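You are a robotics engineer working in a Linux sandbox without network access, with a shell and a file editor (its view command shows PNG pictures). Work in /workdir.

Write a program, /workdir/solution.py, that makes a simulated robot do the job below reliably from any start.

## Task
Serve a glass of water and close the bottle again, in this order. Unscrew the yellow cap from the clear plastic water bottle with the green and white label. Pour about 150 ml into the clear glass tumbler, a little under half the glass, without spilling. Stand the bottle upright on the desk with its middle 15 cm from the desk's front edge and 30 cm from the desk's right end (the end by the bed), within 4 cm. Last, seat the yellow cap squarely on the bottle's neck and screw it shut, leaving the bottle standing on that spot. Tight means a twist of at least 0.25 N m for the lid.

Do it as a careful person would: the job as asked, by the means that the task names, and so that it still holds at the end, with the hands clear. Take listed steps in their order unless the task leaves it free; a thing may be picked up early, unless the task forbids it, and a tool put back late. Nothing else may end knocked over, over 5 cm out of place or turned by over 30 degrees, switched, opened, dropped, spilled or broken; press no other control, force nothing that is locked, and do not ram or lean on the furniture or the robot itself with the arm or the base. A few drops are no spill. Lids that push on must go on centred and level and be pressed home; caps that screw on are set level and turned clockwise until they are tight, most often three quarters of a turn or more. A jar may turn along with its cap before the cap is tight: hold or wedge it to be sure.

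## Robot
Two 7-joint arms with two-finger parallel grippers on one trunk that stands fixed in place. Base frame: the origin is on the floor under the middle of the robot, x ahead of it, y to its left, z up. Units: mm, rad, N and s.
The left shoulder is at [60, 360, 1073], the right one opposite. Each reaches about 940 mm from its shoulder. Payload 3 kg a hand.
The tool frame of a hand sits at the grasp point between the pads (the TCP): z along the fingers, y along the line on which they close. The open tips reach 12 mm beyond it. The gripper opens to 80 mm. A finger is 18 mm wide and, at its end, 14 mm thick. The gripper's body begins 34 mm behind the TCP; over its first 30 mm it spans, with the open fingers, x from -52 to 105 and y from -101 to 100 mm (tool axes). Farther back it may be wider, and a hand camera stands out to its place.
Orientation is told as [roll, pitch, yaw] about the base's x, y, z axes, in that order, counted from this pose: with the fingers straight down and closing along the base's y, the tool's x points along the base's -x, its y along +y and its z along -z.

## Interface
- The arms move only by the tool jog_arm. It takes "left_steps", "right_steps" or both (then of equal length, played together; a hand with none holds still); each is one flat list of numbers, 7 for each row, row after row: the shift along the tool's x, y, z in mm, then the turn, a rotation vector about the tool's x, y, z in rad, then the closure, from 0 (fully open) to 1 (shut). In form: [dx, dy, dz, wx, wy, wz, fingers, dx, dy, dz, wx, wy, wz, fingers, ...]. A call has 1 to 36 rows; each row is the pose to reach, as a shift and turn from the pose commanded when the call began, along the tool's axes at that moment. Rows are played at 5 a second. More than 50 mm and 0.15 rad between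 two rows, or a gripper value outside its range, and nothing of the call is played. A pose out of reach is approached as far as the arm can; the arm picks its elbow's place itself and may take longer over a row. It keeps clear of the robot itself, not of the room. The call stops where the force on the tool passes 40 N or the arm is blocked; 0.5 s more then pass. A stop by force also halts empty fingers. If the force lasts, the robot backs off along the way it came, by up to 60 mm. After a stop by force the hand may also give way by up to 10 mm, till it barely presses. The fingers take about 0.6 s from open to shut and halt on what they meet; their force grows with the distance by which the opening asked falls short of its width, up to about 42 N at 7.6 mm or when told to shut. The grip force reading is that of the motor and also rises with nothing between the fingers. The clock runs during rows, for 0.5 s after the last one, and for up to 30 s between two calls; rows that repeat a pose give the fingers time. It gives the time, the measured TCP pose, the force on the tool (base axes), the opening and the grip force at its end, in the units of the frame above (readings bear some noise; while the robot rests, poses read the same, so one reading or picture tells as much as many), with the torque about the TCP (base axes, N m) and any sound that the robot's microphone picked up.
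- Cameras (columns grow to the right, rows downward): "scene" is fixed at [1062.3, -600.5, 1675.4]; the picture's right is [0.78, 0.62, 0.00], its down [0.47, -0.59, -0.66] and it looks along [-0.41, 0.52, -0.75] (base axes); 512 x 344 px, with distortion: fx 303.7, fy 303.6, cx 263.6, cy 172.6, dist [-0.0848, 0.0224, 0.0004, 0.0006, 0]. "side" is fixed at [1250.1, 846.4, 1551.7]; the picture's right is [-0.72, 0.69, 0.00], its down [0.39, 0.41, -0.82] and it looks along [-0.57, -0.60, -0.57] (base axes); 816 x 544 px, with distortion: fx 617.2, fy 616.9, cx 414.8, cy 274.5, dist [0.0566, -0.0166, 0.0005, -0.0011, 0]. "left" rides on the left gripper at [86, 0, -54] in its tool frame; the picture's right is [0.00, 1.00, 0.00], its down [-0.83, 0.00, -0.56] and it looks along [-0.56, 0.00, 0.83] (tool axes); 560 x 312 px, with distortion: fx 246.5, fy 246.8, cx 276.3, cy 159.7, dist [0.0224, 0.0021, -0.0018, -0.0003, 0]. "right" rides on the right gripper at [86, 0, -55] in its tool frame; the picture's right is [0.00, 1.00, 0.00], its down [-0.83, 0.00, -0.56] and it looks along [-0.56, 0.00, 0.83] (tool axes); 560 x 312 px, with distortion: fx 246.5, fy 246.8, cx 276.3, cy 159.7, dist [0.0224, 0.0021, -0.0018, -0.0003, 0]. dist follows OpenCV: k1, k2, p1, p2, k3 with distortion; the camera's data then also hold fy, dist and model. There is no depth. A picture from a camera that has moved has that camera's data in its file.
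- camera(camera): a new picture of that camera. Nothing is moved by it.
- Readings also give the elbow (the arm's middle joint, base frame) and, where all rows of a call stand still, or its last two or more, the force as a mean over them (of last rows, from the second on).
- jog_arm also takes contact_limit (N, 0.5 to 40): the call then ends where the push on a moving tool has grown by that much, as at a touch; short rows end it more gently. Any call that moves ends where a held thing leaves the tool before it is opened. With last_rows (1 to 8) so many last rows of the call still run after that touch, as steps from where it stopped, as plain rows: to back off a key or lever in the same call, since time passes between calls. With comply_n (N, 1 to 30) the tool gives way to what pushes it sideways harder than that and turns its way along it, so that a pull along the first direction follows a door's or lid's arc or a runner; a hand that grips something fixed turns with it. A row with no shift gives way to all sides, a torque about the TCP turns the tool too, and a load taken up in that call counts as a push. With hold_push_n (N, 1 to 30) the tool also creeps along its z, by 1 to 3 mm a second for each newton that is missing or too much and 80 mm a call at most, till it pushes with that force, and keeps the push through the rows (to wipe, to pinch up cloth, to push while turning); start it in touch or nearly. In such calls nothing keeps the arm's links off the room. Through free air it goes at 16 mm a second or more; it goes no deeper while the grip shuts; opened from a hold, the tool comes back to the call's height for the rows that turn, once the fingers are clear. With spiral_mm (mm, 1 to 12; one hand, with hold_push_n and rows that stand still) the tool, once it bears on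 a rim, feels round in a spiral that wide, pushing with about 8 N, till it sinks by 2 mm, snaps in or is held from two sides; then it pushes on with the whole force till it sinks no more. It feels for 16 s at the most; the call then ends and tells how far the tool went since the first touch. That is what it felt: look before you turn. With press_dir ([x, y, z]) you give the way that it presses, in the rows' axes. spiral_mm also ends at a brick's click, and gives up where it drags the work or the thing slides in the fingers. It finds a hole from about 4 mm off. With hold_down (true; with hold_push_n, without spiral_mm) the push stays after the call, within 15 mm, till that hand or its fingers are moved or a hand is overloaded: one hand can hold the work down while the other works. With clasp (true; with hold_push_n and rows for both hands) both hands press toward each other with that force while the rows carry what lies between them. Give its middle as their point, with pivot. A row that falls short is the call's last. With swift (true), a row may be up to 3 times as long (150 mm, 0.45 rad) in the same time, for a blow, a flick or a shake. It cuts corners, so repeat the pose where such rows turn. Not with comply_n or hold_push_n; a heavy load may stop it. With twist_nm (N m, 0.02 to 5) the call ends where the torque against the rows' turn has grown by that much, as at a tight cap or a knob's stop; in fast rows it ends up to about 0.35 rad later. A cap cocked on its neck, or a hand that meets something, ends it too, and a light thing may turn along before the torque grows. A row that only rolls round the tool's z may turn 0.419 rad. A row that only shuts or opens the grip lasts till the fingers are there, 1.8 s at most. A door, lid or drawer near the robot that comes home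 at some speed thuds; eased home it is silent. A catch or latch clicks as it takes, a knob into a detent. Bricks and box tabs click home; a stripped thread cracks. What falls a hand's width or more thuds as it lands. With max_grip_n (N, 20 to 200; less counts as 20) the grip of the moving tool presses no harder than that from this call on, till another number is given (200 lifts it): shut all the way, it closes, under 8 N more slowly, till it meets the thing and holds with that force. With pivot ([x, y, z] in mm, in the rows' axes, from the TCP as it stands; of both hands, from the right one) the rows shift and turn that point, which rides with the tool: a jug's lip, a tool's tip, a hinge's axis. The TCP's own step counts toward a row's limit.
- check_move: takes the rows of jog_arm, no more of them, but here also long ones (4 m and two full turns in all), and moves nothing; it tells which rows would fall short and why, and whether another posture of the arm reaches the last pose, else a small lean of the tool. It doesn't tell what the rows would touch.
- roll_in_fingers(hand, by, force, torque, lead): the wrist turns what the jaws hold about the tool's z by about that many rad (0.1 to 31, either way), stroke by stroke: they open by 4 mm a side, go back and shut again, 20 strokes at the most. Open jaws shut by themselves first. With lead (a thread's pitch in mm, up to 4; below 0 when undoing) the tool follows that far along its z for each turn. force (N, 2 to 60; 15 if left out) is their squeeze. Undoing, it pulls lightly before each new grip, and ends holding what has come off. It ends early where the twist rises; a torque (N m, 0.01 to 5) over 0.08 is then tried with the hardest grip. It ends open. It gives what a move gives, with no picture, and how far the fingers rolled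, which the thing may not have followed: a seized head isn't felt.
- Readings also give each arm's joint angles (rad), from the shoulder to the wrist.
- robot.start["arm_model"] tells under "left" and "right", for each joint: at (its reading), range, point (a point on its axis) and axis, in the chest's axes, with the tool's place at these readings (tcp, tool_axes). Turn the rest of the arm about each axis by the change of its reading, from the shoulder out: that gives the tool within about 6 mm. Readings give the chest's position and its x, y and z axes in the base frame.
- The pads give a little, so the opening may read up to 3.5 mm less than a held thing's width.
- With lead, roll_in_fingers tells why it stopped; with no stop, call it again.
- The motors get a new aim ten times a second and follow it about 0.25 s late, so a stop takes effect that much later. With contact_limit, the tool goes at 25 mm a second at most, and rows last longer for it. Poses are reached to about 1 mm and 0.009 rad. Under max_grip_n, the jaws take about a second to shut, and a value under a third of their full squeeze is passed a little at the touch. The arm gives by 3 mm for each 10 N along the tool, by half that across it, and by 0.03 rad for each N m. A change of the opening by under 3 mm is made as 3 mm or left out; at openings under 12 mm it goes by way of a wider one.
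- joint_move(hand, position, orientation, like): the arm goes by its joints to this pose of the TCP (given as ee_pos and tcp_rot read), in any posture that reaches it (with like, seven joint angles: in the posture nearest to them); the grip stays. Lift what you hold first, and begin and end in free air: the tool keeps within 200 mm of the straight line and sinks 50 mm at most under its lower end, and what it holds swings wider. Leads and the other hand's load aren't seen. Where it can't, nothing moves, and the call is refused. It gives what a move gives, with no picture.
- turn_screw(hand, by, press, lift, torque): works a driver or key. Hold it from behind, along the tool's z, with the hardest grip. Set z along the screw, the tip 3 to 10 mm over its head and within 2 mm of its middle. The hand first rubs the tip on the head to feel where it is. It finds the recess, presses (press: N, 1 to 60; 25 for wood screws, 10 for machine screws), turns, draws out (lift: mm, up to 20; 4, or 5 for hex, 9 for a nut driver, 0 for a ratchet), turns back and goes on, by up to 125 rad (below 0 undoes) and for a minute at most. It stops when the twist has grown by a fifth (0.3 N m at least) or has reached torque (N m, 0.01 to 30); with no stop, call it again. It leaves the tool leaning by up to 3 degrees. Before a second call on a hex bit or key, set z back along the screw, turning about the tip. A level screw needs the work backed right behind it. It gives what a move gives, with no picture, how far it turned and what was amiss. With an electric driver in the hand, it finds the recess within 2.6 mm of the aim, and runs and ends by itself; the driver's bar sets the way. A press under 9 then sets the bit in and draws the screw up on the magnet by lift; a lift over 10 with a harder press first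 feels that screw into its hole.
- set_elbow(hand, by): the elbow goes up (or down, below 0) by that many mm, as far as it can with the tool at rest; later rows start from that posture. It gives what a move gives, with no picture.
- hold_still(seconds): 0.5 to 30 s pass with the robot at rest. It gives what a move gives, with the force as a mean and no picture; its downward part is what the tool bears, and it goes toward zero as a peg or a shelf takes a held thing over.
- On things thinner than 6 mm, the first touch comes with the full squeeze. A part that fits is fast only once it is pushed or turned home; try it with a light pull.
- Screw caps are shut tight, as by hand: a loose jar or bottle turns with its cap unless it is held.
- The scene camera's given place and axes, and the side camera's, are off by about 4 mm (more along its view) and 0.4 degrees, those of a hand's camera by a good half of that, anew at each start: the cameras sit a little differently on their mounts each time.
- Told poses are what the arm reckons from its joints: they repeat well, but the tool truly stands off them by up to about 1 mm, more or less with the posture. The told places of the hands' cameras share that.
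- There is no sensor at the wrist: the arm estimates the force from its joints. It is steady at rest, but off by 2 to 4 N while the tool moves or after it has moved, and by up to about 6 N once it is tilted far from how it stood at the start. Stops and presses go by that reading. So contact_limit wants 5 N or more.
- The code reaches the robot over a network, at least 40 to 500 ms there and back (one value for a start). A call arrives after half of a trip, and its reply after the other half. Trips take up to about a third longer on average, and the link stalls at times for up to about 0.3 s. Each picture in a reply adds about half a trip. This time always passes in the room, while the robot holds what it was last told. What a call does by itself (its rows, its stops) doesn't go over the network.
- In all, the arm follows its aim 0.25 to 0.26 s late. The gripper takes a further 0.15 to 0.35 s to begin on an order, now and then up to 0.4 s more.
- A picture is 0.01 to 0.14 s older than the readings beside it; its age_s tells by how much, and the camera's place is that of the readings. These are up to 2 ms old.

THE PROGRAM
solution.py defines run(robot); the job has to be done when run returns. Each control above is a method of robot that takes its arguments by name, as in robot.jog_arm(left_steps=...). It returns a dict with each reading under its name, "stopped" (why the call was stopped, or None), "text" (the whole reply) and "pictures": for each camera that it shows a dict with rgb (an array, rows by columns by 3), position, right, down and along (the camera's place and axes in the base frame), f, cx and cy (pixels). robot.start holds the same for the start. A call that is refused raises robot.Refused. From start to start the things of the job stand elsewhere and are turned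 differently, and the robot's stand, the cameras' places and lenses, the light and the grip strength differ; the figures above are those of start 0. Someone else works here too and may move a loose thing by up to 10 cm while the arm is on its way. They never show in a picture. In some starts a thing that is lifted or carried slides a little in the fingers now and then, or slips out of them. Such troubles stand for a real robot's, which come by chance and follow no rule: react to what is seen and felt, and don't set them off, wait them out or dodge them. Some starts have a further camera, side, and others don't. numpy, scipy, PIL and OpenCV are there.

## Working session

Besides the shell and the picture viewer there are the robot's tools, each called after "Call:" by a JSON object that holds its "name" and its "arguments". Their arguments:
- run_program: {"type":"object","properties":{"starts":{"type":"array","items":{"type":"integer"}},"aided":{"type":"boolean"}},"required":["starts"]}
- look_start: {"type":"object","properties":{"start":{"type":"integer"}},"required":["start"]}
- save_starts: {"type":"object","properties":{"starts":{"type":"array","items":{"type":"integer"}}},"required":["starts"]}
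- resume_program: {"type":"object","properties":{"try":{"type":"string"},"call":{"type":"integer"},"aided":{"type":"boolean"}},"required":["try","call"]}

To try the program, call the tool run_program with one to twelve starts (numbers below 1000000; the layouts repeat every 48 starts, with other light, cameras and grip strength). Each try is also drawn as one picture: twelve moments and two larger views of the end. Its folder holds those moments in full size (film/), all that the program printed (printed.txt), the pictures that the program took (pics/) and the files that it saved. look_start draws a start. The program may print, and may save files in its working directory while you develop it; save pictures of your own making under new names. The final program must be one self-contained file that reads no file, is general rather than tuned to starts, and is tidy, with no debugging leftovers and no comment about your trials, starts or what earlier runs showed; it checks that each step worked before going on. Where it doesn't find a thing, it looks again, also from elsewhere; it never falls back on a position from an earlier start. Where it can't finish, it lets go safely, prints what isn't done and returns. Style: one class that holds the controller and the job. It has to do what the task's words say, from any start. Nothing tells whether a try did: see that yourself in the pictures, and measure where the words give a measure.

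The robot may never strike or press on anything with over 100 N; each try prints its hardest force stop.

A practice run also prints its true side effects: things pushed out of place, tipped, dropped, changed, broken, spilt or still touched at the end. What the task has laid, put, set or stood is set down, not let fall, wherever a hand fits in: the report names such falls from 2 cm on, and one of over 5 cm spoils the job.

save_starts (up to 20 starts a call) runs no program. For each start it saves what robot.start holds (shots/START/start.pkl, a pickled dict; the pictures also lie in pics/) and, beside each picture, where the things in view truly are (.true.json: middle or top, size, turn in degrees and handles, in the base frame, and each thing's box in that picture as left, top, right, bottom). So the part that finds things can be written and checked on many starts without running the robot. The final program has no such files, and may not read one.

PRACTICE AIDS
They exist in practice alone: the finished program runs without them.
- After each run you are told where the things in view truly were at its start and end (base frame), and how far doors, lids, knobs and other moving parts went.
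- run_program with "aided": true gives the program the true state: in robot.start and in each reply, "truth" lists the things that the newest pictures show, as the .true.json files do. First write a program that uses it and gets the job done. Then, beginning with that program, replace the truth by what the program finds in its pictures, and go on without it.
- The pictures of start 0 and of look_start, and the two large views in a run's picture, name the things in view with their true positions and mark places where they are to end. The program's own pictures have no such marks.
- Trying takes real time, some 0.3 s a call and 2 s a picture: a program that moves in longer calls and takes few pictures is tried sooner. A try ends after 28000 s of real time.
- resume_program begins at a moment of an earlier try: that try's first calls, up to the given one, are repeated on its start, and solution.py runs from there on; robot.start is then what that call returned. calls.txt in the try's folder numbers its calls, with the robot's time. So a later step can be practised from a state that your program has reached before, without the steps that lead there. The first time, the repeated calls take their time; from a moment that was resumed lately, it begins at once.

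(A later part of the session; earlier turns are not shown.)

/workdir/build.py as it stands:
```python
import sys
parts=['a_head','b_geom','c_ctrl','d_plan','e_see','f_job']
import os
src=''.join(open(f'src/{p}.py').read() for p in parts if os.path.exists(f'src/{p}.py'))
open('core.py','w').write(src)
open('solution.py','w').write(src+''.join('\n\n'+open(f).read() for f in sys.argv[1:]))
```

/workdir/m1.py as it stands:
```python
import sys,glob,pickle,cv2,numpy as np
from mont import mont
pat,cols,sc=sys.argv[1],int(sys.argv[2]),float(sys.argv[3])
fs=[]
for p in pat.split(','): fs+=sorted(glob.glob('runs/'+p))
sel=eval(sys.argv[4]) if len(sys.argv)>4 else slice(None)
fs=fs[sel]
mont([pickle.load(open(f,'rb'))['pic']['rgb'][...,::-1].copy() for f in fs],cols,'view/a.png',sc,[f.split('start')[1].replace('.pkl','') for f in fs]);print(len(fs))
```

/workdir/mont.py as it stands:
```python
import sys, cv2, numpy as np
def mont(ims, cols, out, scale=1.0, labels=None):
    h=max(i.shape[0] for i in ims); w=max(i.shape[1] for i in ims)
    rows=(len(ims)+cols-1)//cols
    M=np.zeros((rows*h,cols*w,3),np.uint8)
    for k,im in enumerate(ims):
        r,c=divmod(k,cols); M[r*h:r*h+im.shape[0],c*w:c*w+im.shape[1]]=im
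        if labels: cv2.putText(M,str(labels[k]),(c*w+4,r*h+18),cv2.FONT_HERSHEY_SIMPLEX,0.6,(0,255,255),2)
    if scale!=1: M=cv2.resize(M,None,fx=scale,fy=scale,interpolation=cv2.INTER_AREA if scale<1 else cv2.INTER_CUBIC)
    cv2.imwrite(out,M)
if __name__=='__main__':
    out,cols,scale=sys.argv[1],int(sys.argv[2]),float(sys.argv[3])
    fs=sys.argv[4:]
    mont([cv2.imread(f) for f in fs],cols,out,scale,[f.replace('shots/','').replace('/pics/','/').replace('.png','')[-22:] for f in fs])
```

```bash
cd /workdir && python3 build.py dev1.py && python3 q1.py glass 2>&1 | cut -c1-120; python3 m1.py '010_start6/*_left.pkl,011_start6/*_left.pkl' 4 0.8; cat runs/011_start6/log.txt | cut -c1-220
```

```text
runs/010_start1/001_survey_right.pkl [-2.6 -2.6] 0.69 0.6
runs/010_start1/002_survey_left.pkl [-1.   -5.53] 0.55 0.6
runs/010_start10/001_survey_right.pkl [-2.27 -0.73] 0.94 0.6
runs/010_start10/002_survey_left.pkl [-0.53  2.73] 0.77 0.6
runs/010_start12/001_survey_right.pkl [ 2.13 -0.6 ] 0.79 0.7
runs/010_start12/002_survey_left.pkl [-3.13 -1.73] 0.92 0.7
runs/010_start15/001_survey_right.pkl [-0.4   3.87] 0.74 0.7
runs/010_start15/002_survey_left.pkl [4.27 0.73] 0.49 0.7
runs/010_start19/001_survey_right.pkl [-2.    1.27] 0.68 0.6
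runs/010_start19/002_survey_left.pkl [-0.87  2.87] 0.85 0.7
runs/010_start2/001_survey_right.pkl [ 1.6 -2.6] 0.88 0.7
runs/010_start2/002_survey_left.pkl [4.   1.27] 0.61 0.7
runs/010_start3/001_survey_right.pkl [-3.4  -1.13] 0.83 0.7
runs/010_start3/002_survey_left.pkl [-0.87 -4.27] 0.8 0.7
runs/010_start31/001_survey_right.pkl [-1.  -1.4] 0.8 0.7
runs/010_start31/002_survey_left.pkl [3.67 2.  ] 0.92 0.7
runs/010_start4/001_survey_right.pkl [-1.27 -1.13] 0.92 0.7
runs/010_start4/002_survey_left.pkl [1.   1.27] 0.83 0.7
runs/010_start6/001_survey_right.pkl [ 0.6  -1.27] 0.89 0.7
runs/010_start6/002_survey_left.pkl [0.87 4.  ] 0.89 0.7
runs/010_start7/001_survey_right.pkl [-0.93 -4.53] 0.42 0.7
runs/010_start7/002_survey_left.pkl [-0.33  1.4 ] 0.64 0.7
runs/010_start9/001_survey_right.pkl [-6.13  1.4 ] 0.88 0.7
runs/010_start9/002_survey_left.pkl [-0.73  5.  ] 0.92 0.7
runs/010_start1/004_close_right.pkl [ 3.87 -2.  ] 0.51 0.7
runs/010_start1/005_close_right.pkl [-0.47 -3.33] 0.88 0.7
runs/010_start10/004_close_right.pkl [ 0.87 -1.73] 0.98 0.7
runs/010_start10/005_close_right.pkl [-2.13  0.  ] 0.9 0.7
runs/010_start12/004_close_right.pkl [ 0.27 -0.13] 0.73 0.8
runs/010_start12/005_close_right.pkl [2.27 0.4 ] 0.8 0.8
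runs/010_start15/004_close_right.pkl [-4.27 -0.4 ] 0.65 0.8
runs/010_start15/005_close_right.pkl [ 56.87 -28.13] 0.5 0.8
runs/010_start19/004_close_right.pkl [-2.47 -3.13] 0.83 0.7
runs/010_start19/005_close_right.pkl [-3.4   2.27] 0.81 0.7
runs/010_start2/004_close_right.pkl [2.   1.27] 0.83 0.7
runs/010_start2/005_close_right.pkl [ 1.73 -0.4 ] 0.78 0.7
runs/010_start3/004_close_right.pkl [-2.27 -2.53] 0.93 0.7
runs/010_start3/005_close_right.pkl [-1.73 -0.53] 0.72 0.7
runs/010_start31/004_close_right.pkl [ 2.73 -0.13] 0.77 0.7
runs/010_start31/005_close_right.pkl [ 0.87 -0.87] 0.8 0.7
runs/010_start4/004_close_right.pkl [ 0.87 -1.13] 0.93 0.7
runs/010_start4/005_close_right.pkl [-2.27  0.53] 0.83 0.7
runs/010_start6/004_close_right.pkl [-2.  -2.4] 0.88 0.7
runs/010_start6/005_close_right.pkl [-1.27  1.47] 0.89 0.7
runs/010_start7/004_close_right.pkl [-3.27 -0.4 ] 0.67 0.7
runs/010_start7/005_close_right.pkl [-1.6  2. ] 0.58 0.7
runs/010_start9/004_close_right.pkl [-1.33 -6.27] 0.79 0.7
runs/010_start9/005_close_right.pkl [-5.6   1.87] 0.73 0.8
28
```

View /workdir/view/a.png

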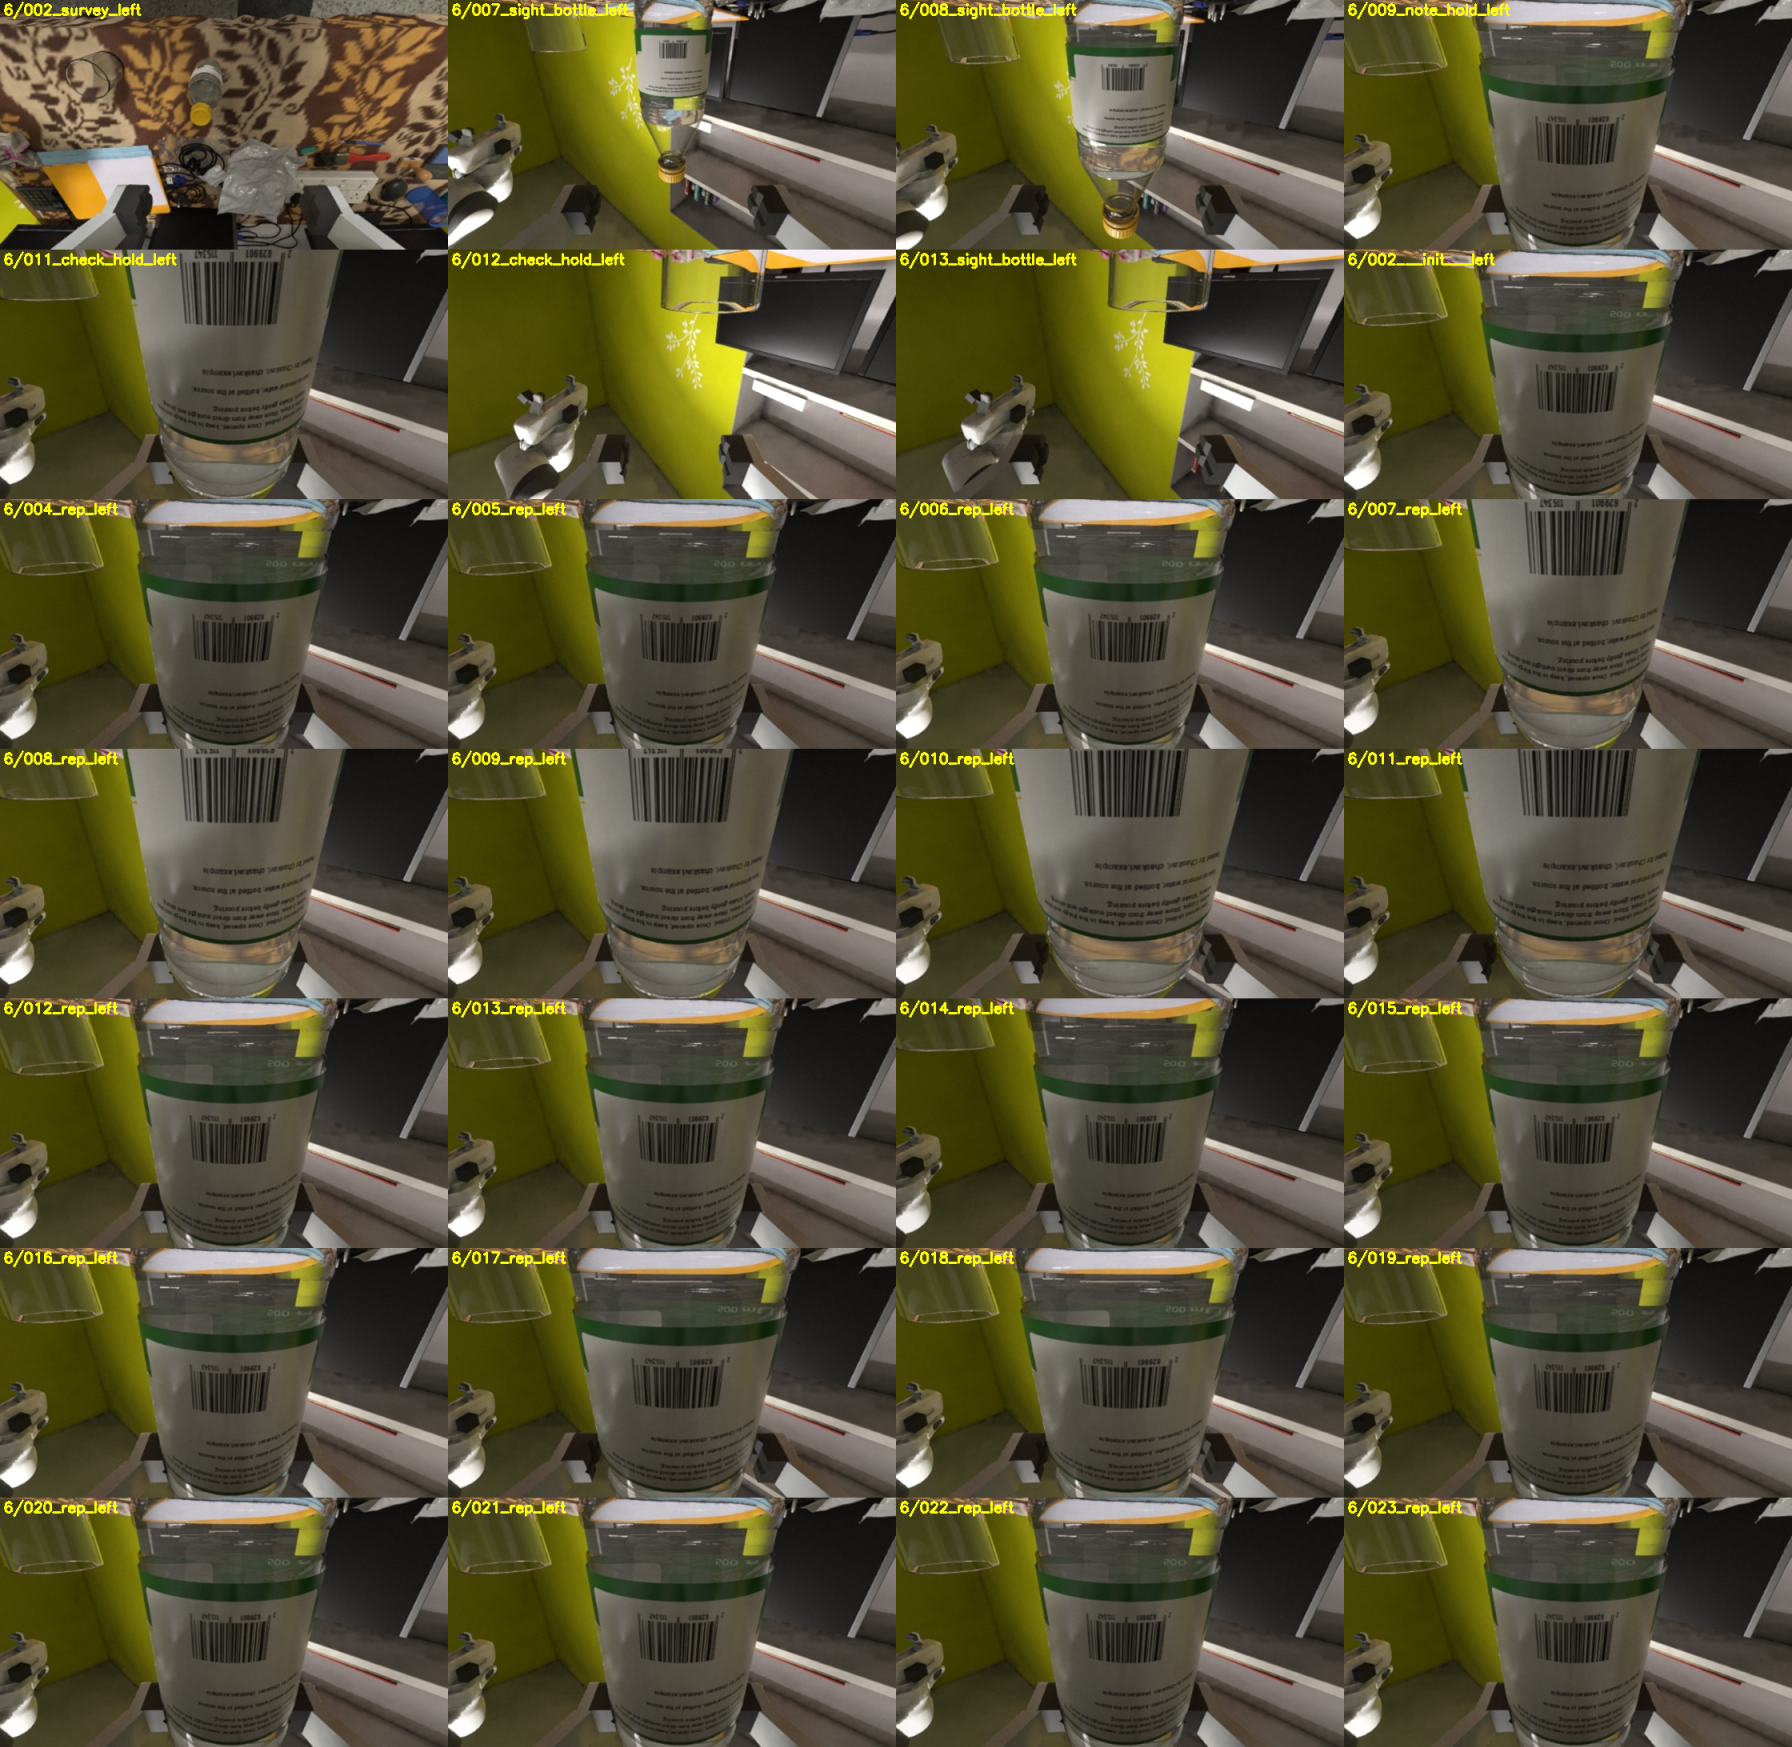

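```bash
cd /workdir && python3 m1.py '010_*/009_note_hold_left.pkl,010_*/008_sight_bottle_left.pkl' 4 0.8; ls runs/010_start*/*note_hold* | wc -l; grep -h "^chk\|^hold" runs/010_start{9,31,8}/log.txt | cut -c1-70
```

```text
24
33
hold 32.9 [ 1.8 -0.2 -0.3] 0 0.1 57.5 19.5
chk  34.3 [ 1.3  0.2 -1.1] 0 0.1 57.3 [-0.07, 0.34, -0.02, 2.31, 2.29,
chk  39.8 [ 1.7  0.6 -0.6] 0 0.4 57.3 [0.26, 0.59, 0.23, 1.9, 2.35, 0.
chk  44.5 [ 0.3  0.3 -0.4] 0 0.2 80.0 [0.26, 0.63, 0.22, 1.88, 2.35, 0
hold 46.4 [ 0.3 -0.1  0.4] 0 0.1 58.4 14.2
chk  90.5 [ 0.2 -0.1  0.2] 0 0.1 57.8 [0.26, 0.59, 0.23, 1.9, 2.35, 0.
chk  92.5 [-0.4 -0.8 -0.1] 0 0.1 57.8 [0.29, 0.51, 0.21, 2.02, 2.79, 0
chk  97.0 [ 0.3 -0.1  0. ] 56 55.6 57.8 [0.04, 0.6, 0.42, 1.92, 2.39, 
chk  126.3 [ 0.6 -0.3 -0.4] 0 0.1 57.8 [0.3, 0.51, 0.2, 2.02, 2.79, 0.
chk  129.9 [-0.3 -0.7  0.1] 0 0.1 57.8 [0.3, 0.51, 0.2, 2.02, 2.8, 0.8
chk  133.7 [-0.  -0.8 -0.1] 0 0.3 57.5 [0.49, 1.08, 0.2, 1.04, 2.05, 0
chk  138.5 [-1.   0.5 -0.9] 0 0.3 79.8 [0.49, 1.12, 0.2, 1.02, 2.07, 0
hold 140.6 [-1.   0.2  0.1] 0 0.4 57.5 18.9
hold 40.7 [ 0.2 -0.5  0.4] 0 0.2 57.3 17.0
chk  43.6 [-0.3 -0.7 -0.2] 0 0.2 57.3 [-0.1, 0.46, -0.01, 2.11, 2.29, 
chk  54.0 [ 0.5 -1.1 -0.4] 0 0.3 57.0 [0.48, 0.89, 0.27, 1.38, 2.19, 0
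chk  60.8 [ 1.8  3.2 -0.2] 0 0.3 79.8 [0.49, 0.92, 0.26, 1.37, 2.19, 0
hold 63.9 [1.7 0.3 0. ] 1 0.3 57.4 16.8
chk  115.7 [ 1.9  0.2 -0.3] 1 0.3 57.0 [0.49, 0.88, 0.27, 1.39, 2.18, 
chk  121.5 [1.7 0.2 0.3] 1 0.4 57.0 [0.12, 0.59, 0.14, 1.92, 1.39, 1.4
chk  128.0 [ 3.   0.4 -2.5] 55 56.1 56.6 [0.21, 0.72, 0.05, 1.69, 1.22
chk  181.5 [ 2.5  0.6 -2.3] 0 0.6 56.2 [0.11, 0.59, 0.15, 1.91, 1.39, 
chk  188.1 [ 2.1  0.1 -3.3] 0 0.6 56.2 [0.11, 0.59, 0.15, 1.91, 1.39, 
chk  196.1 [ 2.   0.4 -2. ] 3 0.5 55.2 [0.47, 1.09, 0.24, 1.03, 2.01, 
chk  202.8 [-3.   2.3 -0.5] 0 0.4 80.0 [0.46, 1.13, 0.25, 1.01, 2.02, 
hold 205.5 [-3.7  1.2  0.6] 2 0.3 56.6 16.4grep: runs/010_start8/log.txt: No such file or directory
```

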